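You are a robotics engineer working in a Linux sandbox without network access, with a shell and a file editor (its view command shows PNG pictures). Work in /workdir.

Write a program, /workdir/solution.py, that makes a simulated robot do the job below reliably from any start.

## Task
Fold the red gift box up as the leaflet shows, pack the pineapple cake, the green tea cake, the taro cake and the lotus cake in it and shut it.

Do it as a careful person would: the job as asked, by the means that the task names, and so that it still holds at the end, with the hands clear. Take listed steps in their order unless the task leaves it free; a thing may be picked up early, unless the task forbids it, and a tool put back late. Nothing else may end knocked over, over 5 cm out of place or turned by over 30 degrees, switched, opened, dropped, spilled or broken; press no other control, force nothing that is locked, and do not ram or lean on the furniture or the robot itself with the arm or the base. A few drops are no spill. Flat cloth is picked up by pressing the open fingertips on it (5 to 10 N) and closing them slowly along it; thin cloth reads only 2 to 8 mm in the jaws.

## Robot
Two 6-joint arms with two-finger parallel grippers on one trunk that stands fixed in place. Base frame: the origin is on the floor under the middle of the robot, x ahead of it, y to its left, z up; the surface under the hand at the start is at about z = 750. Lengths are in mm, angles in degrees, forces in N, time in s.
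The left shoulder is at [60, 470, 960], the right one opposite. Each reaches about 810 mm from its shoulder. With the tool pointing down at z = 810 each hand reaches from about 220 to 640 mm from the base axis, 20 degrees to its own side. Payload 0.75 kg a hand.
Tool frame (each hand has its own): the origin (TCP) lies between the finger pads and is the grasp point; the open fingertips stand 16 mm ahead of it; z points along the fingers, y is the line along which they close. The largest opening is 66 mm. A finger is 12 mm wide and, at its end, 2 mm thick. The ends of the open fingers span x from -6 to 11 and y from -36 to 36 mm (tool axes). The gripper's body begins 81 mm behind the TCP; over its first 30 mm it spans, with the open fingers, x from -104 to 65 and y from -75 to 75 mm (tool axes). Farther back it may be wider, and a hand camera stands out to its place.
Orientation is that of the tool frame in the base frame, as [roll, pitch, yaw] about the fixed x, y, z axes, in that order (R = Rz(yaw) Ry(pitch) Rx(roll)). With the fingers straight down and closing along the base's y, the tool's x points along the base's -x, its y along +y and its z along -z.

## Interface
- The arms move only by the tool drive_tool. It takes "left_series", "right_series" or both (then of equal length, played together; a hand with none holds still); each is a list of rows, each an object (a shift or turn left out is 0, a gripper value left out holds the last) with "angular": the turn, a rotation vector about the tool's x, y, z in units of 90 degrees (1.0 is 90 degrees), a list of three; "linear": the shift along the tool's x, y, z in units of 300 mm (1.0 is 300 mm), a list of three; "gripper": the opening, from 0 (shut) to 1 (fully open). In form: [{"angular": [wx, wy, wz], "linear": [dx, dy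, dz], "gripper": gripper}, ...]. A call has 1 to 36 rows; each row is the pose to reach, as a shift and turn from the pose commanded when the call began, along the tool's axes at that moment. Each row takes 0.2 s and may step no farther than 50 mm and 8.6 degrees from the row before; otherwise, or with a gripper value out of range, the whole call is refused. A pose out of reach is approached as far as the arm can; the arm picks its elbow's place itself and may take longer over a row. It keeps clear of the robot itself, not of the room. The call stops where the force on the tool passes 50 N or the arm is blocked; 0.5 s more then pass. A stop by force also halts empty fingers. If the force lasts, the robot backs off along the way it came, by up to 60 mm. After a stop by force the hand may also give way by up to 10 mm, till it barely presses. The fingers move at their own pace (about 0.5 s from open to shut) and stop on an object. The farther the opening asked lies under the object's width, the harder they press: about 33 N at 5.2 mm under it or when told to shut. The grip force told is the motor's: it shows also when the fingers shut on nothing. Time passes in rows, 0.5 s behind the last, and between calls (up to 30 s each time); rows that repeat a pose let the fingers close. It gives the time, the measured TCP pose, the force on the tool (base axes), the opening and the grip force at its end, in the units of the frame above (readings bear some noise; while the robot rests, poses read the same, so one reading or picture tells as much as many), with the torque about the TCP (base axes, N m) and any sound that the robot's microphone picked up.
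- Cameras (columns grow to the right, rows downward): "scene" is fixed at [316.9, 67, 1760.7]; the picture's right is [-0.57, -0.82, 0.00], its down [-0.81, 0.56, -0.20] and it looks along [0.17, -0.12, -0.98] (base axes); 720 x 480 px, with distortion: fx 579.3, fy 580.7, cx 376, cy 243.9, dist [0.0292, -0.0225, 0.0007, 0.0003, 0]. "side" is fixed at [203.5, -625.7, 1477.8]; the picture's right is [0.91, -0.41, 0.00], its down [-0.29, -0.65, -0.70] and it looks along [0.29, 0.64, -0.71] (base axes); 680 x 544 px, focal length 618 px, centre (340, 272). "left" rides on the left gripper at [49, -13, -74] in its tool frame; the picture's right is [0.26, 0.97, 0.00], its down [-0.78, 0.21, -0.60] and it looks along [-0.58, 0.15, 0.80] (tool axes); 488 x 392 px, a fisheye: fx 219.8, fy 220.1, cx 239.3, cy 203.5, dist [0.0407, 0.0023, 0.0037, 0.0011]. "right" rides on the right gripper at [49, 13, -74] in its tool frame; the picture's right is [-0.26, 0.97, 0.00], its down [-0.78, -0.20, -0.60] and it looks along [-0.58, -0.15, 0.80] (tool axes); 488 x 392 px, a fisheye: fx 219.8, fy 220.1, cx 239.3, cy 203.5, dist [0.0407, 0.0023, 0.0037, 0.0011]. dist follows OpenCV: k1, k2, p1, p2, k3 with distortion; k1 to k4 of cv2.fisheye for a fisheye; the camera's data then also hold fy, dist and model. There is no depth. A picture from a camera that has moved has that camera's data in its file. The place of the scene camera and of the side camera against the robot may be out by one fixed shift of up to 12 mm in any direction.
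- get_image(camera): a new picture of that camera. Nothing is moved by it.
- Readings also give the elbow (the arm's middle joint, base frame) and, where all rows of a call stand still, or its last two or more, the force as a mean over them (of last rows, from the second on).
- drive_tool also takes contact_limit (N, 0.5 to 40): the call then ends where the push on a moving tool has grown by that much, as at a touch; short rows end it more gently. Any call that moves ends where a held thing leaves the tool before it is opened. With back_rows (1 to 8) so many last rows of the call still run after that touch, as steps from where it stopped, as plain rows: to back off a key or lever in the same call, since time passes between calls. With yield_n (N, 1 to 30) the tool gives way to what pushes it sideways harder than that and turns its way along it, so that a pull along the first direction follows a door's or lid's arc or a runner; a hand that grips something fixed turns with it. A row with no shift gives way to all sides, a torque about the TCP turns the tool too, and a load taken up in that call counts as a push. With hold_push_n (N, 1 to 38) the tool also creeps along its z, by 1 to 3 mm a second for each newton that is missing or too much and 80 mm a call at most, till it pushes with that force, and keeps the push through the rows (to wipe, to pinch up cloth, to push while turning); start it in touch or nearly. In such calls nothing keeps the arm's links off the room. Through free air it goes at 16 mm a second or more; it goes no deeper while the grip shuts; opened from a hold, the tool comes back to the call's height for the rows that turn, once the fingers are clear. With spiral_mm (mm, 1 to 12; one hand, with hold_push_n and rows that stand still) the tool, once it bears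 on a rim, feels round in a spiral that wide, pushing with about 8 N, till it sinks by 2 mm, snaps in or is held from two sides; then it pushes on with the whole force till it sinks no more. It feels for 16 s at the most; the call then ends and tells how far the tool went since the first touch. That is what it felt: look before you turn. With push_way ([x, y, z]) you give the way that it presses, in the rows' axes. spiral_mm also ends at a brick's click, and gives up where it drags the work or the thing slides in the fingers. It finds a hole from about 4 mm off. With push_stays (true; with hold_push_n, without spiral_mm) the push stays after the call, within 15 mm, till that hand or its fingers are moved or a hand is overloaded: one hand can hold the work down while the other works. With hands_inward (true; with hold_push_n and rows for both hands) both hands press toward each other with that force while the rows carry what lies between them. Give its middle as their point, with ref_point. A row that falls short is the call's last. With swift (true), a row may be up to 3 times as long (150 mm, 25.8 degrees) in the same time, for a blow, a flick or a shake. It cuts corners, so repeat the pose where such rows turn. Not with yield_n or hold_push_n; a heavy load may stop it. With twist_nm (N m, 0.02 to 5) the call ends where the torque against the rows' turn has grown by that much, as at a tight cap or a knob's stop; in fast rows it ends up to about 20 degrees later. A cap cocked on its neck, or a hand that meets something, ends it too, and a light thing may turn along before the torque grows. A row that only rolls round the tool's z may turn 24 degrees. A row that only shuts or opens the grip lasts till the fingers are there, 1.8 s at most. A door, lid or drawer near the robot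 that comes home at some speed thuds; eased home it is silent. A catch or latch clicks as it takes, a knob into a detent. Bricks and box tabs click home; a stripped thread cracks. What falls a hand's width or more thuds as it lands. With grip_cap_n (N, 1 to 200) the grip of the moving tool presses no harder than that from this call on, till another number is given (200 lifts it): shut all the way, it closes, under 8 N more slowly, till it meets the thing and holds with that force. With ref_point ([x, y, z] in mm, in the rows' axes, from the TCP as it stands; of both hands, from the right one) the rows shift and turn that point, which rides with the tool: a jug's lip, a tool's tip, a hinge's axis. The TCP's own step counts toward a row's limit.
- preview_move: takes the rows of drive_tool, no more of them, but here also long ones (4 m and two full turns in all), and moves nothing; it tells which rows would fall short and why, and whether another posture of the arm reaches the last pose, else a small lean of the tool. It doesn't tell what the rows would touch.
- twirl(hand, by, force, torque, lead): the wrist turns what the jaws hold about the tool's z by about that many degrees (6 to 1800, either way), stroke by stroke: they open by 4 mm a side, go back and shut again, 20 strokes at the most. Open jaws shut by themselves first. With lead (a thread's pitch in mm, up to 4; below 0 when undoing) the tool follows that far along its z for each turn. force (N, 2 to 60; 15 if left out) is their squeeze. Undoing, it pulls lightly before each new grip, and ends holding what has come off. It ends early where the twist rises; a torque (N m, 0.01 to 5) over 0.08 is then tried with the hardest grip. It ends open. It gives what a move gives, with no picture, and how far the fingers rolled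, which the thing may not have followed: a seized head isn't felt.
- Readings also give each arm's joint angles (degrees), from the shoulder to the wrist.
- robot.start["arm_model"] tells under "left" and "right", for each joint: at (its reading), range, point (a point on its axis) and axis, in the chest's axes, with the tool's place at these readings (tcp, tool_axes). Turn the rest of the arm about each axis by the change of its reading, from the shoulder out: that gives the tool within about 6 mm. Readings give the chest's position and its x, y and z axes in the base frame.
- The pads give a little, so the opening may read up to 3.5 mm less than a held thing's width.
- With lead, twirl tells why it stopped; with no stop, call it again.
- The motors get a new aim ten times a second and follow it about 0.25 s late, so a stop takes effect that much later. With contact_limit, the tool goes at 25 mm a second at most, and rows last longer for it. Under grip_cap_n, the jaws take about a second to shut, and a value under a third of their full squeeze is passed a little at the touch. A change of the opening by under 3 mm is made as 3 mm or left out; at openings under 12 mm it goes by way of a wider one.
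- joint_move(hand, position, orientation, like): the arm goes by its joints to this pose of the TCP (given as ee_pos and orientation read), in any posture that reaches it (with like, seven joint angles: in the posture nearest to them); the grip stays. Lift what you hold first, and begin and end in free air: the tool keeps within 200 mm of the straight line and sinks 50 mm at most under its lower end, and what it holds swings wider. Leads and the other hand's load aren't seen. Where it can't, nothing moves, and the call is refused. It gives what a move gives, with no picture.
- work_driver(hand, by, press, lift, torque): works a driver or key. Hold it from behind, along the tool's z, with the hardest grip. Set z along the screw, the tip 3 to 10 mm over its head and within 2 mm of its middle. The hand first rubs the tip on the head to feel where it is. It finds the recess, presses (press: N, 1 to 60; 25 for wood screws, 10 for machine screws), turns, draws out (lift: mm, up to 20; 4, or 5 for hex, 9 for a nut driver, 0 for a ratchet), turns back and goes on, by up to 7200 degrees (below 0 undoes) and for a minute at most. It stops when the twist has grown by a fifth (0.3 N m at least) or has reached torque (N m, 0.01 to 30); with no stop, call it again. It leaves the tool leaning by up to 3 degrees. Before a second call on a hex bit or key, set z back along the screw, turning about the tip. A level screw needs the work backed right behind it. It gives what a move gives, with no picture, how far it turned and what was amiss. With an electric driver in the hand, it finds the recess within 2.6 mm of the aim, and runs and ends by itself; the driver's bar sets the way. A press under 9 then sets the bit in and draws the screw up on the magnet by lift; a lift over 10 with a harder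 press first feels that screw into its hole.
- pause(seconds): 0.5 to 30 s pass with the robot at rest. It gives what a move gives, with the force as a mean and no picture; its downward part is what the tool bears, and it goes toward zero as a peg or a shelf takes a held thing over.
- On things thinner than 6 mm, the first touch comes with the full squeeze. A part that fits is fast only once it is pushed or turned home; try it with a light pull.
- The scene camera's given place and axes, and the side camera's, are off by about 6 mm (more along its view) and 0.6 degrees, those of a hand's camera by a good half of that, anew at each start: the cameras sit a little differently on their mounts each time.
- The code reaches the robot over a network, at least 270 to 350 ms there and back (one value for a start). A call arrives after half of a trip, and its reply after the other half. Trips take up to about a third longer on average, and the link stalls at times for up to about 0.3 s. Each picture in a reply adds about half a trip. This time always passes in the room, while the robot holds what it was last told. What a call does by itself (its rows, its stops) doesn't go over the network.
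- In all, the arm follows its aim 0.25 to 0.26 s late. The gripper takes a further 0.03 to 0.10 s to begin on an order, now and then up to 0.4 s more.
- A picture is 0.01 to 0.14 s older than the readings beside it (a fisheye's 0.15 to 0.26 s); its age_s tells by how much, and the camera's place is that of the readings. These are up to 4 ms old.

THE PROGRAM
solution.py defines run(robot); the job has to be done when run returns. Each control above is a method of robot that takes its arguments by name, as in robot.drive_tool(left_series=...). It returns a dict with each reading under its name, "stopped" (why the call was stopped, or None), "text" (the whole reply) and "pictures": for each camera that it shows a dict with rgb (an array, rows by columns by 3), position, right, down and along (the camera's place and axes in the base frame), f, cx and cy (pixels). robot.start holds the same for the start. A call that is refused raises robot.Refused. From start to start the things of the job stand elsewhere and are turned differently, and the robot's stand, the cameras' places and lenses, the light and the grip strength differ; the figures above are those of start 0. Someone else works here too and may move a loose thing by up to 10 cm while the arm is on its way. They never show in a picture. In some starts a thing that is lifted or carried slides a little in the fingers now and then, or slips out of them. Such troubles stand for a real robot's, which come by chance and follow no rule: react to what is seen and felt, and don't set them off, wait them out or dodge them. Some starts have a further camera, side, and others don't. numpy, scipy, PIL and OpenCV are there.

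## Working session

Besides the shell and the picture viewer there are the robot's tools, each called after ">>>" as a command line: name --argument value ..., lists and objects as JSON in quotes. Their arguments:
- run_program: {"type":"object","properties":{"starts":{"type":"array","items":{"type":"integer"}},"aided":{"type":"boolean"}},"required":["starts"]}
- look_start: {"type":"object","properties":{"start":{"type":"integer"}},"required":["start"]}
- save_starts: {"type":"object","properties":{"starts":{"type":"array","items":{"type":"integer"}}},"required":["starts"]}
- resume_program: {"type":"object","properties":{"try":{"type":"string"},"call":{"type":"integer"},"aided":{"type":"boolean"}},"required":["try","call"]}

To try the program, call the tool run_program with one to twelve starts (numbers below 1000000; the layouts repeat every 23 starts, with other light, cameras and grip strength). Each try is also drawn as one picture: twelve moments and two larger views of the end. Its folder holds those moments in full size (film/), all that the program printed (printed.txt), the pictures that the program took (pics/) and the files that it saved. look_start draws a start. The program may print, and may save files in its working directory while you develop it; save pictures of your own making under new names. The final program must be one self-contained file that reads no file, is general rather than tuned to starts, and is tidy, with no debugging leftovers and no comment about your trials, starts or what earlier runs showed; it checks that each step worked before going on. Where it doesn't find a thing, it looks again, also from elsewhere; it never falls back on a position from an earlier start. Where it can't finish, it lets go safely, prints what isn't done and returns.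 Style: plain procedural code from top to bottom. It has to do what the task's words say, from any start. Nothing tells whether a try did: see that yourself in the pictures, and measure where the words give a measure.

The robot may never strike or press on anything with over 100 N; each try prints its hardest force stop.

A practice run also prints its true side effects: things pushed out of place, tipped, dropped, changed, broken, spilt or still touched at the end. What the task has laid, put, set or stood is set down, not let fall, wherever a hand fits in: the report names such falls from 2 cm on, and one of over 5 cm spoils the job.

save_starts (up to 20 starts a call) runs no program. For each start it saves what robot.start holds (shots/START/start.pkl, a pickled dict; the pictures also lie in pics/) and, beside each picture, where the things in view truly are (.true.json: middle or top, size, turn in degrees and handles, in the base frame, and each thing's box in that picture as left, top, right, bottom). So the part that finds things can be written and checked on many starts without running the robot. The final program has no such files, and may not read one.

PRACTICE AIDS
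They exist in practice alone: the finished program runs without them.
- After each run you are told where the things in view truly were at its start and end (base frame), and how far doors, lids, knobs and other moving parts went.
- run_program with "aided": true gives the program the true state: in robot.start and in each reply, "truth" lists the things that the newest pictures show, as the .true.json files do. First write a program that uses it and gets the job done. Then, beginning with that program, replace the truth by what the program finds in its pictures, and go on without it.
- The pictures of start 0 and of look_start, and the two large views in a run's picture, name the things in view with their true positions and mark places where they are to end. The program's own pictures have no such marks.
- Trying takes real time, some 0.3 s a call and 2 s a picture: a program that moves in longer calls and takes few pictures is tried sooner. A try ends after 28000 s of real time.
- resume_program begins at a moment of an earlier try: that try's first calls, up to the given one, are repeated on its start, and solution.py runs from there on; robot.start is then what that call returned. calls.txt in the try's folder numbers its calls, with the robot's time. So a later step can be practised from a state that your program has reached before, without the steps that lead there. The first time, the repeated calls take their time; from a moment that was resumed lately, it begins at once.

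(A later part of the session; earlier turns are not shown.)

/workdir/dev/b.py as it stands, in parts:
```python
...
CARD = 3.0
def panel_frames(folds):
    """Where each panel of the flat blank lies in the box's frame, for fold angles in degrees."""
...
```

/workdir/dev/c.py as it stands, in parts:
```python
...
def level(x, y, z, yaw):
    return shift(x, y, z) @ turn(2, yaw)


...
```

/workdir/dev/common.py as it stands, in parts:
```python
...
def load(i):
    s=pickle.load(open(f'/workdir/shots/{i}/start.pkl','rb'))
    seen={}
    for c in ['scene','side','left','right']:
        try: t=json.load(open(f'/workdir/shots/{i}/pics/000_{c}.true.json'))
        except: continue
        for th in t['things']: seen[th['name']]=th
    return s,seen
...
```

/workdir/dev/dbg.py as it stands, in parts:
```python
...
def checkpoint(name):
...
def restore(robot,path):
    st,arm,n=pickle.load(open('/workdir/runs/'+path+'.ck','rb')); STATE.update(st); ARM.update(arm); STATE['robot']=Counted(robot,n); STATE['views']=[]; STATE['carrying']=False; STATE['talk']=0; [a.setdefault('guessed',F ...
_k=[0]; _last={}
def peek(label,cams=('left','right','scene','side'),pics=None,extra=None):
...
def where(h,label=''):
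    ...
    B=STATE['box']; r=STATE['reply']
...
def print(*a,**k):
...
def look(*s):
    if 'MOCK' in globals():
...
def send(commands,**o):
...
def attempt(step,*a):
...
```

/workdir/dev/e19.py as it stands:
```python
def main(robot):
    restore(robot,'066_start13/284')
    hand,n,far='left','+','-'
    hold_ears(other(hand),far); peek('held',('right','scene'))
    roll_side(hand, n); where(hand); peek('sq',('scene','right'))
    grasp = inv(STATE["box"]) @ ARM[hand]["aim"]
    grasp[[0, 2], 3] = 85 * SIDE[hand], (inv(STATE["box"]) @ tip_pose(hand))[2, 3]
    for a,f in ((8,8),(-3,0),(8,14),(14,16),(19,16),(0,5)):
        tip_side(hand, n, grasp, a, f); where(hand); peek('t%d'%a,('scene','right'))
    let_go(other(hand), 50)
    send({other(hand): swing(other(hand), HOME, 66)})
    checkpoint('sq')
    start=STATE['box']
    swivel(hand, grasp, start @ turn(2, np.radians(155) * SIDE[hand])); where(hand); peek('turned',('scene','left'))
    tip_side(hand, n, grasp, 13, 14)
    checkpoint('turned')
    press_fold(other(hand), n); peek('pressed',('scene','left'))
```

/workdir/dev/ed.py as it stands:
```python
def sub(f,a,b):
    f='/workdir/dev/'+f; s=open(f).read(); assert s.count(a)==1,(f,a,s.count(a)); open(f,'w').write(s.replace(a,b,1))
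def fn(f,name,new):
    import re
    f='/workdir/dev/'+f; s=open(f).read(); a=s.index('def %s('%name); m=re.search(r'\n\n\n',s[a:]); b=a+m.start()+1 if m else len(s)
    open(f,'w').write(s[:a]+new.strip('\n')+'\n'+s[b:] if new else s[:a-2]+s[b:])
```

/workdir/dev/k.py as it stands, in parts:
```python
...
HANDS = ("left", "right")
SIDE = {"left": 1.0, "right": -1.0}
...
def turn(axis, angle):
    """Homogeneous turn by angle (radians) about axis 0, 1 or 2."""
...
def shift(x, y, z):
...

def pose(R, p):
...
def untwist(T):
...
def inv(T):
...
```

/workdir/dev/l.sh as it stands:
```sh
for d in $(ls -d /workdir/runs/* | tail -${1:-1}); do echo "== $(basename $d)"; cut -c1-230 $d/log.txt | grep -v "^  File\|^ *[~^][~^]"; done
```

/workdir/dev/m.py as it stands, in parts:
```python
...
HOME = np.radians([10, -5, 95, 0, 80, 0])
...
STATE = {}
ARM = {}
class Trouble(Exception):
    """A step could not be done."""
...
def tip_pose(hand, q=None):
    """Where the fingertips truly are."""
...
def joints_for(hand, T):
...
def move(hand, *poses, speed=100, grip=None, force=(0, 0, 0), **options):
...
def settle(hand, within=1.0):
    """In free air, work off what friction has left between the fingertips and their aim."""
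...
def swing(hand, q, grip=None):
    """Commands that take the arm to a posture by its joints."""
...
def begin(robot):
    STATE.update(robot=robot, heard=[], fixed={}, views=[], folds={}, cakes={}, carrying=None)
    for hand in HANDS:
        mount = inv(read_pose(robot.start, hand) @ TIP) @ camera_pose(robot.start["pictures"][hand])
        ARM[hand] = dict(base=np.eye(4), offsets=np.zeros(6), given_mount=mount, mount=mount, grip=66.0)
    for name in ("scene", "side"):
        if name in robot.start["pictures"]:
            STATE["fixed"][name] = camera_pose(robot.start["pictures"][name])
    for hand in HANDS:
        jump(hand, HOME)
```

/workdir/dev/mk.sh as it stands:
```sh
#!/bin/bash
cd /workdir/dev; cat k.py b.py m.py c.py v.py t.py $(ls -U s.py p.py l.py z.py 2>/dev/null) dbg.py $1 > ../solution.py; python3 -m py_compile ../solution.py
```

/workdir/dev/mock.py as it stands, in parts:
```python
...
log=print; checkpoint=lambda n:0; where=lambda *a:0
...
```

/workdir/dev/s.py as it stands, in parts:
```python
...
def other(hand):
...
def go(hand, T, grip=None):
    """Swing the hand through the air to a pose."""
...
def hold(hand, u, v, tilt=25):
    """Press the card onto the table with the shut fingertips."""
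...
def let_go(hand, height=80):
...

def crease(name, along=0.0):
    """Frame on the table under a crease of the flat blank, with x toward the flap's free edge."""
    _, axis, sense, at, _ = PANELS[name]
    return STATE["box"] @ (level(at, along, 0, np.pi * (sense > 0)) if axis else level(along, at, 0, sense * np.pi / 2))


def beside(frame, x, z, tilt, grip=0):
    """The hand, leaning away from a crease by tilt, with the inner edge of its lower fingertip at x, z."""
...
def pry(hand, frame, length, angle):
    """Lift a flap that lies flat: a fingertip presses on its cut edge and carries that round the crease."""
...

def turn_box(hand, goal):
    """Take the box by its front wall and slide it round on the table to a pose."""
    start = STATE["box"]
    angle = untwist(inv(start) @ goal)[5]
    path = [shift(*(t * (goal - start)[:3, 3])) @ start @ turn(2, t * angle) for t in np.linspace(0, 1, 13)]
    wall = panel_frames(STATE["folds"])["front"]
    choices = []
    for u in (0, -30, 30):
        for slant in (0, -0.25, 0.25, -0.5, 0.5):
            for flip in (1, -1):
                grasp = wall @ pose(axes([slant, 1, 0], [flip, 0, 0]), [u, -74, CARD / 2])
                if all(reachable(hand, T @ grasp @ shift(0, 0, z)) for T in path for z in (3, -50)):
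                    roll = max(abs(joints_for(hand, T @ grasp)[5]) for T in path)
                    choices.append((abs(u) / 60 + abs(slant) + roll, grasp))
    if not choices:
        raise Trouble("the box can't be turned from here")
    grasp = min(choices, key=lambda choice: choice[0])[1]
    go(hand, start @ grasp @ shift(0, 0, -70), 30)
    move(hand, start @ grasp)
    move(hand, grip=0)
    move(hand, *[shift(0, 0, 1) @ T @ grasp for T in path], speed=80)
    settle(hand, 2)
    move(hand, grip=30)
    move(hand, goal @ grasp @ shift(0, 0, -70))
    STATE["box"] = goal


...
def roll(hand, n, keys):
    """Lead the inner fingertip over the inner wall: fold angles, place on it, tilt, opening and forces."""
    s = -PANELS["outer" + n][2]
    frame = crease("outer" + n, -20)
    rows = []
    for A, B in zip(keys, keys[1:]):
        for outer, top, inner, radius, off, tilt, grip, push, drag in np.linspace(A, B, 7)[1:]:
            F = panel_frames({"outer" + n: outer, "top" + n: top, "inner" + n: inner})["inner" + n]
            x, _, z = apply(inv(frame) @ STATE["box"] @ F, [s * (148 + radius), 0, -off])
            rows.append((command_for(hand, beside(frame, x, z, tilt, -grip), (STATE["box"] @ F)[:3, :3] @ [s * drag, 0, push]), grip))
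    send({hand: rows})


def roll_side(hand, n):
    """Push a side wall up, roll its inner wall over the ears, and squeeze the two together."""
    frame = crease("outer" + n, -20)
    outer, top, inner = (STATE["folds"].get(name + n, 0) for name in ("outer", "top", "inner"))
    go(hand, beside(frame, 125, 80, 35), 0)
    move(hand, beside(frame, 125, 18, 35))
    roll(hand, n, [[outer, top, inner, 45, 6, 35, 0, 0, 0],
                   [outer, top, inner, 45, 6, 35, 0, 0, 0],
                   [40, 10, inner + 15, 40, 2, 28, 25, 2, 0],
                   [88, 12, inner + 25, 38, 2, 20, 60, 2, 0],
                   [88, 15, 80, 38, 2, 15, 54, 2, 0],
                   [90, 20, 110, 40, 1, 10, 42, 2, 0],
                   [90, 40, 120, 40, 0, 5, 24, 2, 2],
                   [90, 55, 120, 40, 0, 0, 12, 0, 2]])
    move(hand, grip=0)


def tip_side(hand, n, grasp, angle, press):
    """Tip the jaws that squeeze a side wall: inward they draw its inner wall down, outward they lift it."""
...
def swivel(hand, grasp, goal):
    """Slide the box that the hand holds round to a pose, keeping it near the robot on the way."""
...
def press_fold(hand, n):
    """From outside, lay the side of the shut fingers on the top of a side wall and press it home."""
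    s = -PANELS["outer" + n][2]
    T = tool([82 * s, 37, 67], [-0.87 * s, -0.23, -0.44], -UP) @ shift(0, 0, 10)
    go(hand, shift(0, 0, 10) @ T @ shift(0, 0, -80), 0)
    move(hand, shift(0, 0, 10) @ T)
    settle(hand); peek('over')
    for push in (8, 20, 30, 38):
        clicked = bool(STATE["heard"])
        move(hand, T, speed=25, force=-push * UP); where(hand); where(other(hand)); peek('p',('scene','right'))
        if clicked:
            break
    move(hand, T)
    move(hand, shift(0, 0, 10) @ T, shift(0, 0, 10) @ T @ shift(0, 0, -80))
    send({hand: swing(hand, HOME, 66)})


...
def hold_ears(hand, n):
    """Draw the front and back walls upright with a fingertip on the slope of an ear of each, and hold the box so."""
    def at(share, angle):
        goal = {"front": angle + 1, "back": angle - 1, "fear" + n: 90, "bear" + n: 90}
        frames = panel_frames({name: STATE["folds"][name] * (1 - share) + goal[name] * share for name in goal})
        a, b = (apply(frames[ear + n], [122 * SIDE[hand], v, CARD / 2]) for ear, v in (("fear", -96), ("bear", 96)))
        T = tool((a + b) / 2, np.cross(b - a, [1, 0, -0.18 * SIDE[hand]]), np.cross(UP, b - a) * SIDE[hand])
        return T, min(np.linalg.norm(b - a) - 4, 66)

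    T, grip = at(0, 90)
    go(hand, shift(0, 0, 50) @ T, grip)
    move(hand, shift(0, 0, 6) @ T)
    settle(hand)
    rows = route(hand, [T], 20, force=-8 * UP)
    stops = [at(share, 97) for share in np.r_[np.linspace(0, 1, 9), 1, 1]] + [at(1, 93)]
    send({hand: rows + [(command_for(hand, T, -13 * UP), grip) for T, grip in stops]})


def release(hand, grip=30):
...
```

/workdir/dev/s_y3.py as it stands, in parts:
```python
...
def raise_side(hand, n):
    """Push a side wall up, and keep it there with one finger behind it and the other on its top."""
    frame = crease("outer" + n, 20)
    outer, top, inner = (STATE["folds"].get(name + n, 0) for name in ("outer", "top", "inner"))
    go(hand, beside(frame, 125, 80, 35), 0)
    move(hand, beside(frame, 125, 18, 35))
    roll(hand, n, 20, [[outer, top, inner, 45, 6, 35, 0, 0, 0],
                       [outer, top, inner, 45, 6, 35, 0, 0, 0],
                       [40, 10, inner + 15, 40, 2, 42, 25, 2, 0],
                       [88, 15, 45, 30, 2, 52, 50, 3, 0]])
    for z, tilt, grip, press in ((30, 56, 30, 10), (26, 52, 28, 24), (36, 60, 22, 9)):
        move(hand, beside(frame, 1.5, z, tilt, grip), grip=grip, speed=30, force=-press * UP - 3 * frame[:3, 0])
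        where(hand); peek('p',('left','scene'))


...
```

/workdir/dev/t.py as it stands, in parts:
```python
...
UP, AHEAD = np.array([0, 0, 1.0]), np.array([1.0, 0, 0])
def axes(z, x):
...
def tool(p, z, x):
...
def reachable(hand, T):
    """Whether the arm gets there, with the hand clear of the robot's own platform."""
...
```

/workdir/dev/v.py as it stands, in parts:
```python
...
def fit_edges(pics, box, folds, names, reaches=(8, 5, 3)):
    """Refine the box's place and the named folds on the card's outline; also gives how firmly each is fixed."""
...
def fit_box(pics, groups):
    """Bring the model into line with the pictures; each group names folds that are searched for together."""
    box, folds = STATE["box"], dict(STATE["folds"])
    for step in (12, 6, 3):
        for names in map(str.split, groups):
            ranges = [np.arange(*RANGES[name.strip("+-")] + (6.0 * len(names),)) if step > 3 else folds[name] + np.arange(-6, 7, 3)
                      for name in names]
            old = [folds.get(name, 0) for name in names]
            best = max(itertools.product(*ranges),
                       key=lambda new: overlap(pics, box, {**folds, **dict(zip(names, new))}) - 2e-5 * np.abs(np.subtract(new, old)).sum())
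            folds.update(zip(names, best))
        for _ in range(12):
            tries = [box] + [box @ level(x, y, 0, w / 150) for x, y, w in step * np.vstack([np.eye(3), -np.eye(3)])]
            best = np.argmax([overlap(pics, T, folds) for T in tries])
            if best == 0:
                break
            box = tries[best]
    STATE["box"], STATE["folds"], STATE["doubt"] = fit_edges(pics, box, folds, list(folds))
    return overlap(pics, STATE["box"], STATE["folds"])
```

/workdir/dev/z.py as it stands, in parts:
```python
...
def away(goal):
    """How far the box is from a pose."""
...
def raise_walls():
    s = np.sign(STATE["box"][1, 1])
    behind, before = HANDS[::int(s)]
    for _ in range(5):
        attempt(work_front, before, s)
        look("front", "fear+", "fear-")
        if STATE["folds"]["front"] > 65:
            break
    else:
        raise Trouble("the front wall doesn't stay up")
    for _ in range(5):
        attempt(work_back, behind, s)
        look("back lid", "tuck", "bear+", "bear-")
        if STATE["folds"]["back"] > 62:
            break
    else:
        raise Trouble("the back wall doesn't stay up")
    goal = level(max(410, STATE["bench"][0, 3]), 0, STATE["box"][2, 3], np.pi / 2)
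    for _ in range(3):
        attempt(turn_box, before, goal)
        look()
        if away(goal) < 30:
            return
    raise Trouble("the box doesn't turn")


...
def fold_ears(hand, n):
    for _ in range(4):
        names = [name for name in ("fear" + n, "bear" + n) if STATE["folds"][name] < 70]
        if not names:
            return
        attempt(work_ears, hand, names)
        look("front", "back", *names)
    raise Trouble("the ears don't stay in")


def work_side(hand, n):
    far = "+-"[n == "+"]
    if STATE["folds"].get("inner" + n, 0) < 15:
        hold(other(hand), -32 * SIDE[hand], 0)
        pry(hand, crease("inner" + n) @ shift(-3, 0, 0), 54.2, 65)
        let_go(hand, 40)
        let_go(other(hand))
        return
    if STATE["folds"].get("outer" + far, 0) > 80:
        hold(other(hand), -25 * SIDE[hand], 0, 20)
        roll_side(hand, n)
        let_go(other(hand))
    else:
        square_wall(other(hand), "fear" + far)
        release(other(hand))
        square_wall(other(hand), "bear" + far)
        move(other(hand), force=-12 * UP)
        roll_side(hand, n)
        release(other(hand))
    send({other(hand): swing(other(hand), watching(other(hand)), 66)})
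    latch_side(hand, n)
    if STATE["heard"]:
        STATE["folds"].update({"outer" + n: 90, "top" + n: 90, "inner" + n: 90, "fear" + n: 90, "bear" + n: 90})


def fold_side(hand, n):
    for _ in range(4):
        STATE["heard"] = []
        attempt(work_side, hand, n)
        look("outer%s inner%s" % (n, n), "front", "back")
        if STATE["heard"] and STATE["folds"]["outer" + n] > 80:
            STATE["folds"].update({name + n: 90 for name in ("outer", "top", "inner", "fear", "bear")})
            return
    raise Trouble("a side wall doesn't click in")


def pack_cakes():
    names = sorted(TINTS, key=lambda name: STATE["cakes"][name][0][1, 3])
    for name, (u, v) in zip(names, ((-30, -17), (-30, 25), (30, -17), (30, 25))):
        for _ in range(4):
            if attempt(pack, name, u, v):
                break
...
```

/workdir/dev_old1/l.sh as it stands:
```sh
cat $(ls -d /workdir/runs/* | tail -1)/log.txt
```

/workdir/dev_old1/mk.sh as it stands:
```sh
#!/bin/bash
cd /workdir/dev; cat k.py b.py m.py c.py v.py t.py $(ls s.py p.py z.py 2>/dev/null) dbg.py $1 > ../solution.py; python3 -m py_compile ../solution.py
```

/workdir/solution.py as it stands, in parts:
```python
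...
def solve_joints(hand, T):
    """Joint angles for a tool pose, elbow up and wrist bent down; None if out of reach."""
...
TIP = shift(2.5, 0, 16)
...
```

```bash
cd /workdir/dev; python3 - <<'E'
from ed import *
sub('s.py','''    frame = crease("outer" + n, -20)
    rows = []''','''    frame = crease("outer" + n, 20)
    rows = []''')
sub('s.py','''    frame = crease("outer" + n, -20)
    outer, top''','''    frame = crease("outer" + n, 20)
    outer, top''')
fn('s.py','swivel','''
def way_round(hand, grasp):
    """Poses by which the hand can slide the box round till the side wall in its jaws faces the other arm."""
    start, side, path = STATE["box"], SIDE[hand], []
    for t in np.linspace(0, 1, 15):
        T = shift(min(1, 2 * t) * (STATE["bench"] - start)[0, 3], 0, 0) @ start @ turn(2, -side * t * np.radians(122))
        aside = next((y for y in range(0, 200, 5) if reachable(hand, shift(8, side * (y - 8), 5) @ T @ grasp)), 200)
        path.append(shift(0, side * aside, 0) @ T)
    return path


def slide_box(hand, grasp, path):
    move(hand, *[shift(0, 0, 1) @ T @ grasp for T in path], speed=90)
    settle(hand, 2)
    STATE["box"] = path[-1]
''')
sub('s.py','tool([82 * s, 37, 67], [-0.87 * s, -0.23, -0.44], -UP)','tool([82 * s, -37, 67], [-0.73 * s, 0.53, -0.44], -UP)')
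sub('s.py','''    move(hand, *[shift(0, 0, 1) @ T @ grasp for T in path], speed=80)
    settle(hand, 2)
    move(hand, grip=30)
    move(hand, goal @ grasp @ shift(0, 0, -70))
    STATE["box"] = goal
''','''    slide_box(hand, grasp, path)
    release(hand)
''')
sub('e19.py',"swivel(hand, grasp, start @ turn(2, np.radians(155) * SIDE[hand]))","path=way_round(hand,grasp); slide_box(hand, grasp, path); log(path[-1][:3,3])")
E
./mk.sh e19.py; python3 mock.py v over | tail -n +9
```

```text
[362.   61.8 742.7]
turned [ 48.  62.  42.   1.  76. -76.] [10. -5. 95. -0. 80.  0.]
  WARN ['main:1725', 'press_fold:1043'] {'hands': (9, 'd405', 'fing+1', '6/6')}
over [ 50.  51.  65.  -4.  51. -72.] [  36.   51.   79.   74.   62. -125.]
p [ 50.  51.  65.  -4.  51. -72.] [  36.   52.   78.   75.   62. -126.]
p [ 50.  51.  65.  -4.  51. -72.] [  36.   52.   78.   75.   62. -126.]
p [ 50.  51.  65.  -4.  51. -72.] [  36.   52.   78.   75.   62. -126.]
p [ 50.  51.  65.  -4.  51. -72.] [  36.   52.   78.   75.   62. -126.]
pressed [ 50.  51.  65.  -4.  51. -72.] [10. -5. 95.  0. 80. -0.]
mock ok
```

```bash
cd /workdir/dev; sed -i 's/\[-0.73 \* s, 0.53, -0.44\]/[-0.79 * s, 0.43, -0.43]/; s/np.radians(122)/np.radians(127)/' s.py; ./mk.sh e19.py; python3 mock.py
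```

```text
[362.   66.8 742.7]
mock ok
```

>>> resume_program --try "066_start13" --call 284 --aided true

```text
start 13: the program ran to its end; ended at 689 s after 68 calls; force stops 0; side effects: gift box right side is still touched; gift box right inner is still touched; picture: runs/079_start13/film.png
truly, at the start (base frame, mm): red gift box middle [399.0, -41.0, 743.0], turned 28.0 degrees; pineapple cake middle [561.0, 215.0, 753.0], turned -177.0 degrees; red gift box inside top [397.0, -38.0, 745.0], turned 28.0 degrees; green tea cake middle [367.0, 319.0, 753.0], turned -52.0 degrees; taro cake middle [366.0, -259.0, 753.0], turned -147.0 degrees; lotus cake middle [503.0, -405.0, 753.0], turned -41.0 degrees; red gift box left front ear middle [340.0, -161.0, 743.0], turned to -0.0 degrees (shut 90.0, open 0.0); red gift box front wall middle [436.0, -112.0, 743.0], turned to 0.0 degrees (shut 90.0, open 0.0); red gift box left outer wall middle [297.0, -94.0, 743.0], turned to -0.0 degrees (shut 90.0, open 0.0); red gift box lid middle [326.0, 100.0, 743.0], turned to -0.0 degrees (shut 90.0, open 0.0); red gift box tuck flap middle [291.0, 167.0, 743.0], turned to -0.0 degrees (shut 90.0, open 0.0); red gift box left wall top middle [271.0, -108.0, 743.0], turned to 0.0 degrees (shut 90.0, open 0.0); red gift box left inner wall middle [245.0, -122.0, 743.0], turned to 0.0 degrees (shut 90.0, open 0.0); red gift box right lid wing middle [410.0, 146.0, 743.0], turned to 0.0 degrees (shut 90.0, open 0.0); red gift box back wall middle [362.0, 30.0, 743.0], turned to -0.0 degrees (shut 90.0, open 0.0); red gift box left lid wing middle [240.0, 57.0, 743.0], turned to 0.0 degrees (shut 90.0, open 0.0)
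truly, at the end (base frame, mm): red gift box middle [360.0, 67.0, 743.0], turned -38.0 degrees; pineapple cake middle [338.0, 441.0, 753.0], turned -177.0 degrees; red gift box inside top [363.0, 70.0, 745.0], turned -38.0 degrees; taro cake middle [345.0, -301.0, 753.0], turned -147.0 degrees; lotus cake middle [503.0, -405.0, 753.0], turned -41.0 degrees; red gift box right back ear middle [447.0, 40.0, 770.0], turned to 90.0 degrees (shut 90.0, open 0.0); red gift box right inner wall middle [425.0, 17.0, 771.0], turned to 98.9 degrees (shut 90.0, open 0.0); red gift box right outer wall middle [430.0, 13.0, 770.0], turned to 90.5 degrees (shut 90.0, open 0.0); red gift box right wall top middle [427.0, 15.0, 797.0], turned to 81.5 degrees (shut 90.0, open 0.0); red gift box back wall middle [394.0, 111.0, 770.0], turned to 86.7 degrees (shut 90.0, open 0.0); red gift box right lid wing middle [496.0, 85.0, 831.0], turned to 1.2 degrees (shut 90.0, open 0.0); red gift box front wall middle [327.0, 23.0, 769.0], turned to 87.0 degrees (shut 90.0, open 0.0); red gift box lid middle [419.0, 144.0, 830.0], turned to -45.9 degrees (shut 90.0, open 0.0); red gift box left back ear middle [310.0, 146.0, 770.0], turned to 81.3 degrees (shut 90.0, open 0.0); red gift box left front ear middle [270.0, 96.0, 769.0], turned to 78.3 degrees (shut 90.0, open 0.0); red gift box tuck flap middle [454.0, 189.0, 879.0], turned to -1.4 degrees (shut 90.0, open 0.0)
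truly, parts that move: red gift box left front ear turns from 90 (shut) to 0 (open) degrees: -0 at the start, -0 to 84.6 on the way, 78.3 at the end; red gift box front wall turns from 90 (shut) to 0 (open) degrees: 0 at the start, 0 to 87.4 on the way, 87 at the end; red gift box left outer wall turns from 90 (shut) to 0 (open) degrees: -0 at the start, -0 to 1 on the way, 1 at the end; red gift box lid turns from 90 (shut) to 0 (open) degrees: -0 at the start, -45.9 to -0 on the way, -45.9 at the end; red gift box tuck flap turns from 90 (shut) to 0 (open) degrees: -0 at the start, -1.4 to -0 on the way, -1.4 at the end; red gift box left wall top turns from 90 (shut) to 0 (open) degrees: 0 at the start, 0 to 0 on the way, 0 at the end; red gift box left inner wall turns from 90 (shut) to 0 (open) degrees: 0 at the start, 0 to 0 on the way, -0 at the end; red gift box right lid wing turns from 90 (shut) to 0 (open) degrees: 0 at the start, 0 to 1.2 on the way, 1.2 at the end
```

```bash
cd /workdir; dev/l.sh
```

```text
== 079_start13
#0 held: back=89 bear-=82 fear-=84 front=87 lid=-46 | box 409 3 743 89 t0
    l at [80.2 21.4 21.9] aim [83.8 20.  18.8] F [3.4 4.2 2.9] w 17.3
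#1 sq: back=86 bear+=89 fear+=89 inner+=83 outer+=89 top+=82 | box 410 2 743 88 t0
    l at [80.7 21.6 22.3] aim [86.5 20.  21.4] F [-0.1  1.   5.4] w 18.2
#2 t8: inner+=86 top+=80 | box 410 2 743 88 t0
    l at [84.6 21.1 23.4] aim [84.5 20.  22.1] F [-5.  -4.1 -0.8] w 8.6
#3 t-3: inner+=112 top+=68 | box 410 3 743 88 t0
    l at [85.5 21.3 22.5] aim [86.5 20.  21.4] F [ 4.1  3.7 14.1] w 9.5
#4 t8: inner+=110 top+=70 | box 410 3 743 88 t0
    l at [86.9 21.3 22. ] aim [87.7 20.  20.8] F [ 8.6  7.  17.2] w 12.7
#5 t14: inner+=108 top+=72 | box 410 3 743 88 t0
    l at [88.1 21.2 21.1] aim [88.8 20.  20.3] F [ 9.8  7.8 18.7] w 16.0
#6 t19:  | box 410 3 743 88 t0
    l at [84.9 21.3 21.4] aim [85.  20.  21.9] F [-8.4 -7.2 -1. ] w 8.4
#7 t0:  | box 410 3 743 88 t0
CHECKPOINT sq call 319
[362.   66.8 742.7]
    l at [84.7 19.  23.8] aim [85.  20.  22.9] F [ 0.8 -0.1 -3.3] w 8.4
#8 turned: fear-=78 inner+=111 top+=69 | box 362 64 745 -38 t1
CHECKPOINT turned call 325
#9 over: inner+=108 top+=72 | box 360 67 743 -38 t0
    r at [ 74.  -34.6  62. ] aim [ 74.1 -32.7  62.7] F [ -0.4 -12.8  13.4] w 0.0
    l at [84.3 21.1 20.3] aim [87.5 20.  20.9] F [12.  -2.3  3.5] w 12.2
#10 p:  | box 360 67 743 -38 t0
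    r at [ 74.1 -34.3  61.8] aim [ 74.1 -32.7  62.7] F [ -0.1 -11.7  24.1] w 0.0
    l at [84.4 21.2 20.3] aim [87.5 20.  20.9] F [12.7 -1.4  3. ] w 12.2
#11 p:  | box 360 67 743 -38 t0
    r at [ 74.2 -34.1  61.4] aim [ 74.1 -32.7  62.7] F [ -1.  -12.3  33.8] w 0.0
    l at [84.4 21.3 20.2] aim [87.5 20.  20.9] F [13.5 -1.8  4.1] w 12.3
#12 p: inner+=105 top+=75 | box 360 67 743 -38 t0
   ! 344 heard: click, click
    r at [ 73.8 -33.9  60.8] aim [ 74.1 -32.7  62.7] F [-0.4 -8.8 38.1] w 0.0
    l at [84.4 21.4 20.1] aim [87.5 20.  20.9] F [12.2 -2.4  3.5] w 12.3
#13 p: inner+=100 top+=81 | box 360 67 743 -38 t0
#14 pressed:  | box 360 67 743 -38 t0
CHECKPOINT end call 352
```

```bash
cd /workdir/dev
python3 - <<'E'
from ed import *
fn('s.py','press_fold','''
def press_fold(hand, n, grasp):
    """Turn the squeezed side wall toward the other arm, which lays its fingers on the wall's top and presses it home."""
    presser, path = other(hand), way_round(hand, grasp)
    slide_box(hand, grasp, path)
    tip_side(hand, n, grasp, 13, 6)
    T = tool([82 * SIDE[hand], -37, 67], [-0.79 * SIDE[hand], 0.43, -0.43], -UP) @ shift(0, 0, 10)
    go(presser, shift(0, 0, 10) @ T @ shift(0, 0, -80), 0)
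    move(presser, shift(0, 0, 10) @ T)
    settle(presser)
    for squeeze, push in ((14, 15), (10, 28), (6, 38), (14, 38), (4, 38)):
        if not STATE["heard"]:
            move(presser, T, speed=25, force=-push * UP)
            move(hand, force=-6 * UP, grip_cap_n=squeeze); where(hand); where(presser); peek('p',('scene',presser))
    if STATE["heard"]:
        move(hand, grip=24)
        move(presser, force=-30 * UP); peek('home',('scene',presser))
    move(presser, T)
    move(presser, shift(0, 0, 10) @ T, shift(0, 0, 10) @ T @ shift(0, 0, -80))
    send({presser: swing(presser, HOME, 66)})
    tip_side(hand, n, grasp, 0, 0)
    move(hand, grip=0, grip_cap_n=16)
    slide_box(hand, grasp, path[::-1])


def latch_side(hand, n):
    """Rock the squeezed side wall till its tabs stand over their slots and click in; where that fails, press them in."""
    grasp = inv(STATE["box"]) @ ARM[hand]["aim"]
    grasp[::2, 3] = 85 * SIDE[hand], (tip_pose(hand) - STATE["box"])[2, 3]
    for angle, press in ((8, 10), (-3, 0), (8, 14), (14, 15), (19, 16), (24, 16)):
        if not STATE["heard"]:
            tip_side(hand, n, grasp, angle, press); where(hand); peek('t%d'%angle,('scene',other(hand)))
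    if STATE["heard"]:
        move(hand, grip=40)
    tip_side(hand, n, grasp, 0, 0)
    if not STATE["heard"]:
        step_back(other(hand))
        press_fold(hand, n, grasp)
    if not STATE["heard"]:
        hold(other(hand), -25 * SIDE[hand], 0, 20)
    release(hand, 60)
    step_back(other(hand))
''')
sub('s.py','''def crease(name''','''def step_back(hand):
    if ARM[hand]["aim"][2, 3] < STATE["box"][2, 3] + 80:
        let_go(hand)
    send({hand: swing(hand, HOME, 66)})


def crease(name''')
fn('s.py','roll_side','''
def roll_side(hand, n):
    """Push a side wall up, roll its inner wall over the ears, and squeeze the two together."""
    frame = crease("outer" + n, 20)
    outer, top, inner = (STATE["folds"].get(name + n, 0) for name in ("outer", "top", "inner"))
    if outer + top + inner < 95:
        go(hand, beside(frame, 125, 80, 35), 0)
        move(hand, beside(frame, 125, 18, 35))
        keys = 2 * [[outer, top, inner, 45, 6, 35, 0, 0, 0]] + [[max(40, outer), 10, inner + 15, 40, 2, 28, 25, 2, 0],
                                                               [88, 12, inner + 25, 38, 2, 20, 60, 2, 0],
                                                               [88, 15, 80, 38, 2, 15, 54, 2, 0]]
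    else:
        go(hand, beside(frame, 90, 130, 25, 66), 66)
        keys = 2 * [[outer, top, inner, 36, 12, 25, 66, 0, 0]] + [[86, top, max(inner, 90 - top), 36, 4, 20, 50, 0, 0]]
    roll(hand, n, keys + [[90, 20, 110, 40, 1, 10, 42, 2, 0], [90, 40, 120, 40, 0, 5, 24, 2, 2], [90, 55, 120, 40, 0, 0, 12, 0, 2]])
    move(hand, grip=0)
''')
fn('z.py','work_side','''
def work_side(hand, n):
    far = "+-"[n == "+"]
    if sum(STATE["folds"].get(name + n, 0) for name in ("outer", "top", "inner")) < 15:
        hold(other(hand), -32 * SIDE[hand], 0)
        pry(hand, crease("inner" + n) @ shift(-3, 0, 0), 54.2, 65)
        let_go(hand, 40)
        let_go(other(hand))
    elif "outer" + far in STATE["latched"]:
        hold(other(hand), -25 * SIDE[hand], 0, 20)
        roll_side(hand, n)
        step_back(other(hand))
        latch_side(hand, n)
    else:
        hold_ears(other(hand), far); peek('held',('scene',other(hand)))
        roll_side(hand, n)
        latch_side(hand, n)
''')
fn('z.py','fold_side','''
def fold_side(hand, n):
    names = [name + n for name in ("outer", "top", "inner", "fear", "bear")]
    for _ in range(6):
        face_box()
        STATE["heard"] = []
        attempt(work_side, hand, n)
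        if STATE["heard"]:
            STATE["folds"].update(dict.fromkeys(names, 90))
        look("outer%s inner%s" % (n, n), "front", "back")
        if STATE["heard"] and STATE["folds"]["outer" + n] > 80:
            STATE["folds"].update(dict.fromkeys(names, 90))
            STATE["latched"] += names
            return
    raise Trouble("a side wall doesn't click in")
''')
sub('z.py','''    goal = level(max(410, STATE["bench"][0, 3]), 0, STATE["box"][2, 3], np.pi / 2)
    for _ in range(3):
        attempt(turn_box, before, goal)
        look()
        if away(goal) < 30:
            return
    raise Trouble("the box doesn't turn")
''','''

def face_box():
    """See that the box stands between the arms with its lid toward the robot."""
    goal = level(max(407, STATE["bench"][0, 3]), 0, STATE["box"][2, 3], np.pi / 2)
    for limit in (17, 22, 26, 30):
        if away(goal) < limit:
            return
        attempt(turn_box, goal)
        look()
    raise Trouble("the box doesn't turn")
''')
sub('z.py','''            return
        attempt(work_ears''','''            return
        face_box()
        attempt(work_ears''')
fn('s.py','turn_box','''
def turn_box(goal):
    """Take the box by its front wall and slide it round on the table to a pose."""
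    start = STATE["box"]
    angle = untwist(inv(start) @ goal)[5]
    path = [shift(*(t * (goal - start)[:3, 3])) @ start @ turn(2, t * angle) for t in np.linspace(0, 1, 13)]
    wall = panel_frames(STATE["folds"])["front"]
    choices = []
    for hand, u, slant, flip in itertools.product(HANDS, (0, -30, 30), (0, -0.25, 0.25, -0.5, 0.5), (1, -1)):
        grasp = wall @ pose(axes([slant, 1, 0], [flip, 0, 0]), [u, -74, CARD / 2])
        if all(reachable(hand, T @ grasp @ shift(0, 0, z)) for T in path for z in (3, -70)):
            roll = max(abs(joints_for(hand, T @ grasp)[5]) for T in path)
            choices.append((abs(u) / 60 + abs(slant) + roll, hand, grasp))
    if not choices:
        raise Trouble("the box can't be turned from here")
    hand, grasp = min(choices, key=lambda choice: choice[0])[1:]
    go(hand, start @ grasp @ shift(0, 0, -70), 30)
    move(hand, start @ grasp)
    move(hand, grip=0)
    slide_box(hand, grasp, path)
    release(hand)
''')
sub('v.py','fit_edges(pics, box, folds, list(folds))','fit_edges(pics, box, folds, [name for name in folds if name not in STATE["latched"]])')
sub('m.py','folds={}, cakes','folds={}, latched=[], cakes')
sub('dbg.py',"STATE['views']=[];","STATE['views']=[]; STATE.setdefault('latched',[]);")
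E
cat > e19.py <<'E'
def main(robot):
    restore(robot,'066_start13/284')
    if 'MOCK' in globals():
        for x,y in ((430,0),(440,10),(470,0)):
          for fr in (68,76,85):
            STATE['folds']['front']=fr; STATE['box']=level(x,y,745,1.5)
            try: turn_box(level(407,0,745,np.pi/2)); print(x,fr,'ok')
            except Trouble as e: print(x,fr,e)
        return
    for h,n in zip(HANDS,'+-'): fold_side(h,n)
    checkpoint('built')
E
./mk.sh e19.py; python3 mock.py
```

```text
430 68 the box can't be turned from here
430 76 ok
430 85 ok
440 68 the box can't be turned from here
440 76 ok
440 85 ok
470 68 the box can't be turned from here
470 76 the box can't be turned from here
470 85 ok
mock ok
```

```bash
cd /workdir/dev; python3 - <<'E'
from ed import *
fn('s.py','turn_box','''
def turn_box(goal):
    """Take the box by its front wall, drawing that upright, and slide it round on the table to a pose."""
    start = STATE["box"] @ shift(0, -34 * np.cos(np.radians(STATE["folds"]["front"])), 0)
    angle = untwist(inv(start) @ goal)[5]
    path = [shift(*(t * (goal - start)[:3, 3])) @ start @ turn(2, t * angle) for t in np.linspace(0, 1, 13)]
    choices = []
    for hand, u, slant, flip in itertools.product(HANDS, (0, -30, 30), (0, -0.25, 0.25, -0.5, 0.5), (1, -1)):
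        grasp = pose(axes([slant, 0.035, -1], [flip, 0, 0]), [u, -54.7, 21.5])
        if all(reachable(hand, T @ grasp @ shift(0, 0, z)) for T in path for z in (3, -70)):
            roll = max(abs(joints_for(hand, T @ grasp)[5]) for T in path)
            choices.append((abs(u) / 60 + abs(slant) + roll, hand, grasp))
    if not choices:
        raise Trouble("the box can't be turned from here")
    hand, grasp = min(choices, key=lambda choice: choice[0])[1:]
    go(hand, start @ grasp @ shift(0, 0, -70), 36)
    move(hand, start @ grasp)
    move(hand, grip=0)
    slide_box(hand, grasp, path)
    release(hand)
''')
E
./mk.sh e19.py; python3 mock.py | grep -v " ok"
cat > e19.py <<'E'
def main(robot):
    restore(robot,'066_start13/284')
    if 'MOCK' in globals():
        for x,y,bx in ((407,0,362),(422,-8,405),(455,0,455),(468,-8,455)):
          for hand,n in zip(HANDS,'+-'):
            STATE['box']=level(x,y,745,1.57); STATE['bench'][0,3]=bx; STATE['folds'].update({'inner+':20,'inner-':20,'outer+':0,'top+':0})
            STATE['latched']=[]
            if n=='-': STATE['latched']=['outer+']; STATE['folds'].update({'inner+':90,'outer+':90,'top+':90})
            print(x,hand); look(); work_side(hand,n)
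        return
    for h,n in zip(HANDS,'+-'): fold_side(h,n)
    checkpoint('built')
E
python3 - <<'E'
from ed import *
sub('s.py','''for T, grip in stops]})
''','''for T, grip in stops]})
    STATE["folds"].update(front=87, back=87)
''')
sub('s.py','''[90, 55, 120, 40, 0, 0, 12, 0, 2]])
    move(hand, grip=0)
''','''[90, 55, 120, 40, 0, 0, 12, 0, 2]])
    move(hand, grip=0)
    STATE["folds"].update({name + n: 90 for name in ("outer", "top", "inner", "fear", "bear")})
''')
sub('z.py','''        if STATE["heard"]:
            STATE["folds"].update(dict.fromkeys(names, 90))
''','''        if not STATE["heard"]:
            STATE["folds"]["top" + n] = min(35, STATE["folds"].get("top" + n, 0))
''')
E
./mk.sh e19.py; python3 mock.py
```

```text
407 left
  WARN ['main:1751', 'work_side:1586', 'latch_side:1072', 'tip_side:1023'] {'box left': (2, 'fish', 'lid', '3/3')}
  WARN ['main:1751', 'work_side:1586', 'latch_side:1075', 'tip_side:1023'] {'box left': (4, 'fish', 'lid', '1/11')}
  WARN ['main:1751', 'work_side:1586', 'latch_side:1078', 'press_fold:1063', 'slide_box:1037'] {'box left': (0, 'bar', 'lid', '13/17')}
  WARN ['main:1751', 'work_side:1586', 'latch_side:1080', 'hold:846'] {'hands': (-2, 'bar', 'bar', '11/11')}
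  WARN ['main:1751', 'work_side:1586', 'latch_side:1081', 'release:1127'] {'hands': (-2, 'bar', 'bar', '2/2')}
  WARN ['main:1751', 'work_side:1586', 'latch_side:1081', 'release:1128'] {'hands': (2, 'bar', 'bar', '1/6')}
  WARN ['main:1751', 'work_side:1586', 'latch_side:1082', 'step_back:855', 'let_go:850'] {'hands': (-2, 'bar', 'bar', '9/9')}
407 right
  WARN ['main:1751', 'work_side:1580', 'roll_side:1013', 'roll:997'] {'hands': (-4, 'bar', 'bar', '42/42')}
  WARN ['main:1751', 'work_side:1580', 'roll_side:1014'] {'hands': (-4, 'bar', 'bar', '2/2')}
  WARN ['main:1751', 'work_side:1581', 'step_back:855', 'let_go:850'] {'hands': (-4, 'bar', 'bar', '3/8')}
  WARN ['main:1751', 'work_side:1582', 'latch_side:1072', 'tip_side:1023'] {'box right': (2, 'fish', 'lid', '3/3')}
  WARN ['main:1751', 'work_side:1582', 'latch_side:1075', 'tip_side:1023'] {'box right': (4, 'fish', 'lid', '1/11')}
  WARN ['main:1751', 'work_side:1582', 'latch_side:1078', 'press_fold:1063', 'slide_box:1037'] {'box right': (1, 'bar', 'lid', '13/17')}
  WARN ['main:1751', 'work_side:1582', 'latch_side:1080', 'hold:846'] {'hands': (-2, 'bar', 'bar', '11/11')}
  WARN ['main:1751', 'work_side:1582', 'latch_side:1081', 'release:1127'] {'hands': (-2, 'bar', 'bar', '2/2')}
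  WARN ['main:1751', 'work_side:1582', 'latch_side:1081', 'release:1128'] {'hands': (2, 'bar', 'bar', '1/6')}
  WARN ['main:1751', 'work_side:1582', 'latch_side:1082', 'step_back:855', 'let_go:850'] {'hands': (-2, 'bar', 'bar', '8/8')}
422 left
  WARN ['main:1751', 'work_side:1586', 'latch_side:1072', 'tip_side:1023'] {'box left': (2, 'fish', 'lid', '3/3')}
  WARN ['main:1751', 'work_side:1586', 'latch_side:1075', 'tip_side:1023'] {'box left': (4, 'fish', 'lid', '1/11')}
  WARN ['main:1751', 'work_side:1586', 'latch_side:1080', 'hold:846'] {'hands': (-2, 'bar', 'bar', '11/11')}
  WARN ['main:1751', 'work_side:1586', 'latch_side:1081', 'release:1127'] {'hands': (-2, 'bar', 'bar', '2/2')}
  WARN ['main:1751', 'work_side:1586', 'latch_side:1081', 'release:1128'] {'hands': (2, 'bar', 'bar', '1/6')}
  WARN ['main:1751', 'work_side:1586', 'latch_side:1082', 'step_back:855', 'let_go:850'] {'hands': (-2, 'bar', 'bar', '8/8')}
422 right
  WARN ['main:1751', 'work_side:1580', 'roll_side:1013', 'roll:997'] {'hands': (-4, 'bar', 'bar', '30/30')}
  WARN ['main:1751', 'work_side:1580', 'roll_side:1014'] {'hands': (-4, 'bar', 'bar', '2/2')}
  WARN ['main:1751', 'work_side:1581', 'step_back:855', 'let_go:850'] {'hands': (-4, 'bar', 'bar', '3/8')}
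  WARN ['main:1751', 'work_side:1582', 'latch_side:1072', 'tip_side:1023'] {'box right': (2, 'fish', 'lid', '3/3')}
  WARN ['main:1751', 'work_side:1582', 'latch_side:1075', 'tip_side:1023'] {'box right': (4, 'fish', 'lid', '1/11')}
  WARN ['main:1751', 'work_side:1582', 'latch_side:1080', 'hold:846'] {'hands': (-2, 'bar', 'bar', '10/10')}
  WARN ['main:1751', 'work_side:1582', 'latch_side:1081', 'release:1127'] {'hands': (-2, 'bar', 'bar', '2/2')}
  WARN ['main:1751', 'work_side:1582', 'latch_side:1081', 'release:1128'] {'hands': (2, 'bar', 'bar', '1/6')}
  WARN ['main:1751', 'work_side:1582', 'latch_side:1082', 'step_back:855', 'let_go:850'] {'hands': (-2, 'bar', 'bar', '8/8')}
455 left
Traceback (most recent call last):
  File "/workdir/dev/mock.py", line 40, in <module>
    try: main(Mock()); print('mock ok')
         ~~~~^^^^^^^^
  File "<string>", line 1751, in main
  File "<string>", line 1586, in work_side
  File "<string>", line 1078, in latch_side
  File "<string>", line 1048, in press_fold
  File "<string>", line 837, in go
  File "<string>", line 286, in joints_for
Trouble: a place is out of the right hand's reach False
```

```bash
cd /workdir/dev; python3 - <<'E'
from ed import *
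sub('s.py','hold(other(hand), -25 * SIDE[hand], 0, 20)','hold(other(hand), -38 * SIDE[hand], -18, 20)')
sub('z.py','hold(other(hand), -25 * SIDE[hand], 0, 20)','hold(other(hand), -38 * SIDE[hand], -18, 20)')
sub('s.py','shift(min(1, 2 * t) * (STATE["bench"] - start)[0, 3], 0, 0)','shift(min(1, 2 * t) * (max(365, STATE["bench"][0, 3] - 30) - start[0, 3]), 0, 0)')
sub('s.py','(19, 16), (24, 16)','(19, 16), (23, 16)')
sub('s.py','go(presser, shift(0, 0, 10) @ T @ shift(0, 0, -80), 0)','aside = shift(0, 60 * SIDE[presser], 10) @ T @ shift(0, 0, -25)\n    go(presser, aside, 0)')
sub('s.py','shift(0, 0, 10) @ T, shift(0, 0, 10) @ T @ shift(0, 0, -80))','shift(0, 0, 10) @ T, aside)')
E
./mk.sh e19.py; python3 mock.py | grep -v "slide_box.*lid" | sed 's/.main:[0-9]*., .work_side:[0-9]*., //' | awk '!s[$0]++'
```

```text
407 left
  WARN ['latch_side:1073', 'tip_side:1023'] {'box left': (3, 'fish', 'lid', '2/2')}
  WARN ['latch_side:1081', 'hold:846'] {'hands': (8, 'bar', 'bar', '3/10')}
  WARN ['latch_side:1082', 'release:1128'] {'hands': (9, 'bar', 'bar', '2/2')}
  WARN ['latch_side:1083', 'step_back:855', 'let_go:850'] {'hands': (9, 'bar', 'bar', '8/8')}
407 right
  WARN ['roll_side:1013', 'roll:997'] {'hands': (8, 'bar', 'bar', '42/42')}
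  WARN ['roll_side:1014'] {'hands': (8, 'bar', 'bar', '2/2')}
  WARN ['step_back:855', 'let_go:850'] {'hands': (8, 'bar', 'bar', '3/8')}
  WARN ['latch_side:1073', 'tip_side:1023'] {'box right': (3, 'fish', 'lid', '2/2')}
  WARN ['latch_side:1081', 'hold:846'] {'hands': (8, 'bar', 'bar', '10/10')}
  WARN ['latch_side:1082', 'release:1128'] {'hands': (8, 'bar', 'bar', '2/2')}
422 left
422 right
  WARN ['roll_side:1013', 'roll:997'] {'hands': (8, 'bar', 'bar', '30/30')}
  WARN ['latch_side:1081', 'hold:846'] {'hands': (8, 'bar', 'bar', '11/11')}
455 left
Traceback (most recent call last):
  File "/workdir/dev/mock.py", line 40, in <module>
    try: main(Mock()); print('mock ok')
         ~~~~^^^^^^^^
  File "<string>", line 1752, in main
  File "<string>", line 1587, in work_side
  File "<string>", line 1079, in latch_side
  File "<string>", line 1050, in press_fold
  File "<string>", line 377, in move
  File "<string>", line 372, in route
  File "/workdir/dev/mock.py", line 15, in command_for
    C=_cf(h,T,f); _Q[C.tobytes()]=ARM[h]['wanted']; return C
  File "<string>", line 312, in command_for
  File "<string>", line 286, in joints_for
Trouble: a place is out of the right hand's reach [  32.9   67.5   43.1   68.1   74.  -105.3]
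```

```bash
cd /workdir/dev; python3 - <<'E'
from ed import *
sub('s.py','''    presser, path = other(hand), way_round(hand, grasp)
''','''    presser, path = other(hand), way_round(hand, grasp)
    press = pose(axes([-0.79 * SIDE[hand], 0.43, -0.43], -UP), [82 * SIDE[hand], -37, 67]) @ shift(0, 0, 10)
    while len(path) > 10 and not reachable(presser, shift(6, 6 * SIDE[hand], -6) @ path[-1] @ press):
        path.pop()
''')
sub('s.py','''    T = tool([82 * SIDE[hand], -37, 67], [-0.79 * SIDE[hand], 0.43, -0.43], -UP) @ shift(0, 0, 10)
''','''    T = STATE["box"] @ press
''')
sub('e19.py',"print(x,hand);","print(x,hand); STATE['bench'][0,3]=bx;")
E
./mk.sh e19.py; python3 mock.py | grep -v "slide_box.*lid\|(8, 'bar\|(9, 'bar\|(3, 'fish" | sed 's/.main:[0-9]*., .work_side:[0-9]*., //' | awk '!s[$0]++'; python3 -c "
import pickle; s=pickle.load(open('/workdir/shots/0/start.pkl','rb')); print([j['range'] for j in s['arm_model']['left']['joints']] if 'joints' in s['arm_model']['left'] else s['arm_model']['left'].keys())"
```

```text
407 left
407 right
422 left
422 right
455 left
Traceback (most recent call last):
  File "/workdir/dev/mock.py", line 40, in <module>
    try: main(Mock()); print('mock ok')
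         ~~~~^^^^^^^^
  File "<string>", line 1755, in main
  File "<string>", line 1590, in work_side
  File "<string>", line 1082, in latch_side
  File "<string>", line 1052, in press_fold
  File "<string>", line 837, in go
  File "<string>", line 286, in joints_for
Trouble: a place is out of the right hand's reach False

dict_keys(['at', 'range', 'point', 'axis', 'slides', 'tcp', 'tool_axes'])
```

```bash
cd /workdir/dev; python3 - <<'E'
exec(open('/workdir/solution.py').read()); bad=1
s=pickle.load(open('/workdir/shots/0/start.pkl','rb')); print(s['arm_model']['left']['range'])
for h in HANDS: ARM[h]=dict(base=np.eye(4),offsets=np.zeros(6),grip=0,force=np.zeros(3))
for x in (407,430,455):
  STATE['box']=level(x,0,742,np.pi/2); STATE['bench']=level(x if x>410 else 370,0,742,0)
  grasp=pose(axes(-UP,[0,1,0]),[85,20,22]); path=way_round('left',grasp)
  for d in ([-0.79, 0.43, -0.43],[-0.7, 0.57, -0.43]):
    press = pose(axes(d, -UP), [82, -37, 67]) @ shift(0, 0, 10)
    print(x,[(int(T[1,3]),None if (q:=solve_joints('right',T@press@inv(TIP))) is None else int(np.degrees(q[1]))) for T in path[9:]])
E
```

```text
[[-175.0, 175.0], [-104.0, 70.0], [0.0, 0.0], [2.0, 178.0], [-175.0, 175.0], [-105.0, 126.0], [-175.0, 175.0]]
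407 [(0, None), (20, None), (35, None), (45, 72), (60, 61), (65, 54)]
407 [(0, None), (20, None), (35, 73), (45, 62), (60, 55), (65, 49)]
430 [(35, None), (55, None), (70, None), (80, None), (90, 78), (100, 63)]
430 [(35, None), (55, None), (70, None), (80, None), (90, 64), (100, 56)]
455 [(65, None), (80, None), (95, None), (110, None), (120, None), (125, 76)]
455 [(65, None), (80, None), (95, None), (110, None), (120, None), (125, 64)]
```

```bash
cd /workdir/dev; python3 - <<'E'
from ed import *
fn('s.py','way_round','''
def way_round(hand, grasp, press):
    """Poses by which the hand can slide the box round till the other hand reaches a pose on it."""
    start, side, path = STATE["box"], SIDE[hand], []
    for angle in np.radians(range(0, 170, 8)):
        T = shift(min(1, angle) * (max(365, STATE["bench"][0, 3] - 30) - start[0, 3]), 0, 0) @ start @ turn(2, -side * angle)
        aside = next((y for y in range(0, 200, 5) if reachable(hand, shift(3, side * (y - 3), 3) @ T @ grasp)), 200)
        path.append(shift(0, side * aside, 0) @ T)
        if reachable(other(hand), shift(12, 12 * side, -6) @ path[-1] @ press):
            return path
    raise Trouble("the side wall can't be turned to the other hand")
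''')
sub('s.py','''    presser, path = other(hand), way_round(hand, grasp)
''','')
sub('s.py','''    while len(path) > 10 and not reachable(presser, shift(6, 6 * SIDE[hand], -6) @ path[-1] @ press):
        path.pop()
''','''    presser, path = other(hand), way_round(hand, grasp, press)
''')
E
./mk.sh e19.py; python3 mock.py | grep -v "slide_box.*lid\|(8, 'bar\|(9, 'bar\|(3, 'fish" | sed 's/.main:[0-9]*., .work_side:[0-9]*., //' | awk '!s[$0]++'
```

```text
407 left
407 right
422 left
422 right
  WARN ['step_back:855', 'let_go:850'] {'hands': (7, 'bar', 'bar', '3/9')}
455 left
455 right
468 left
468 right
mock ok
```

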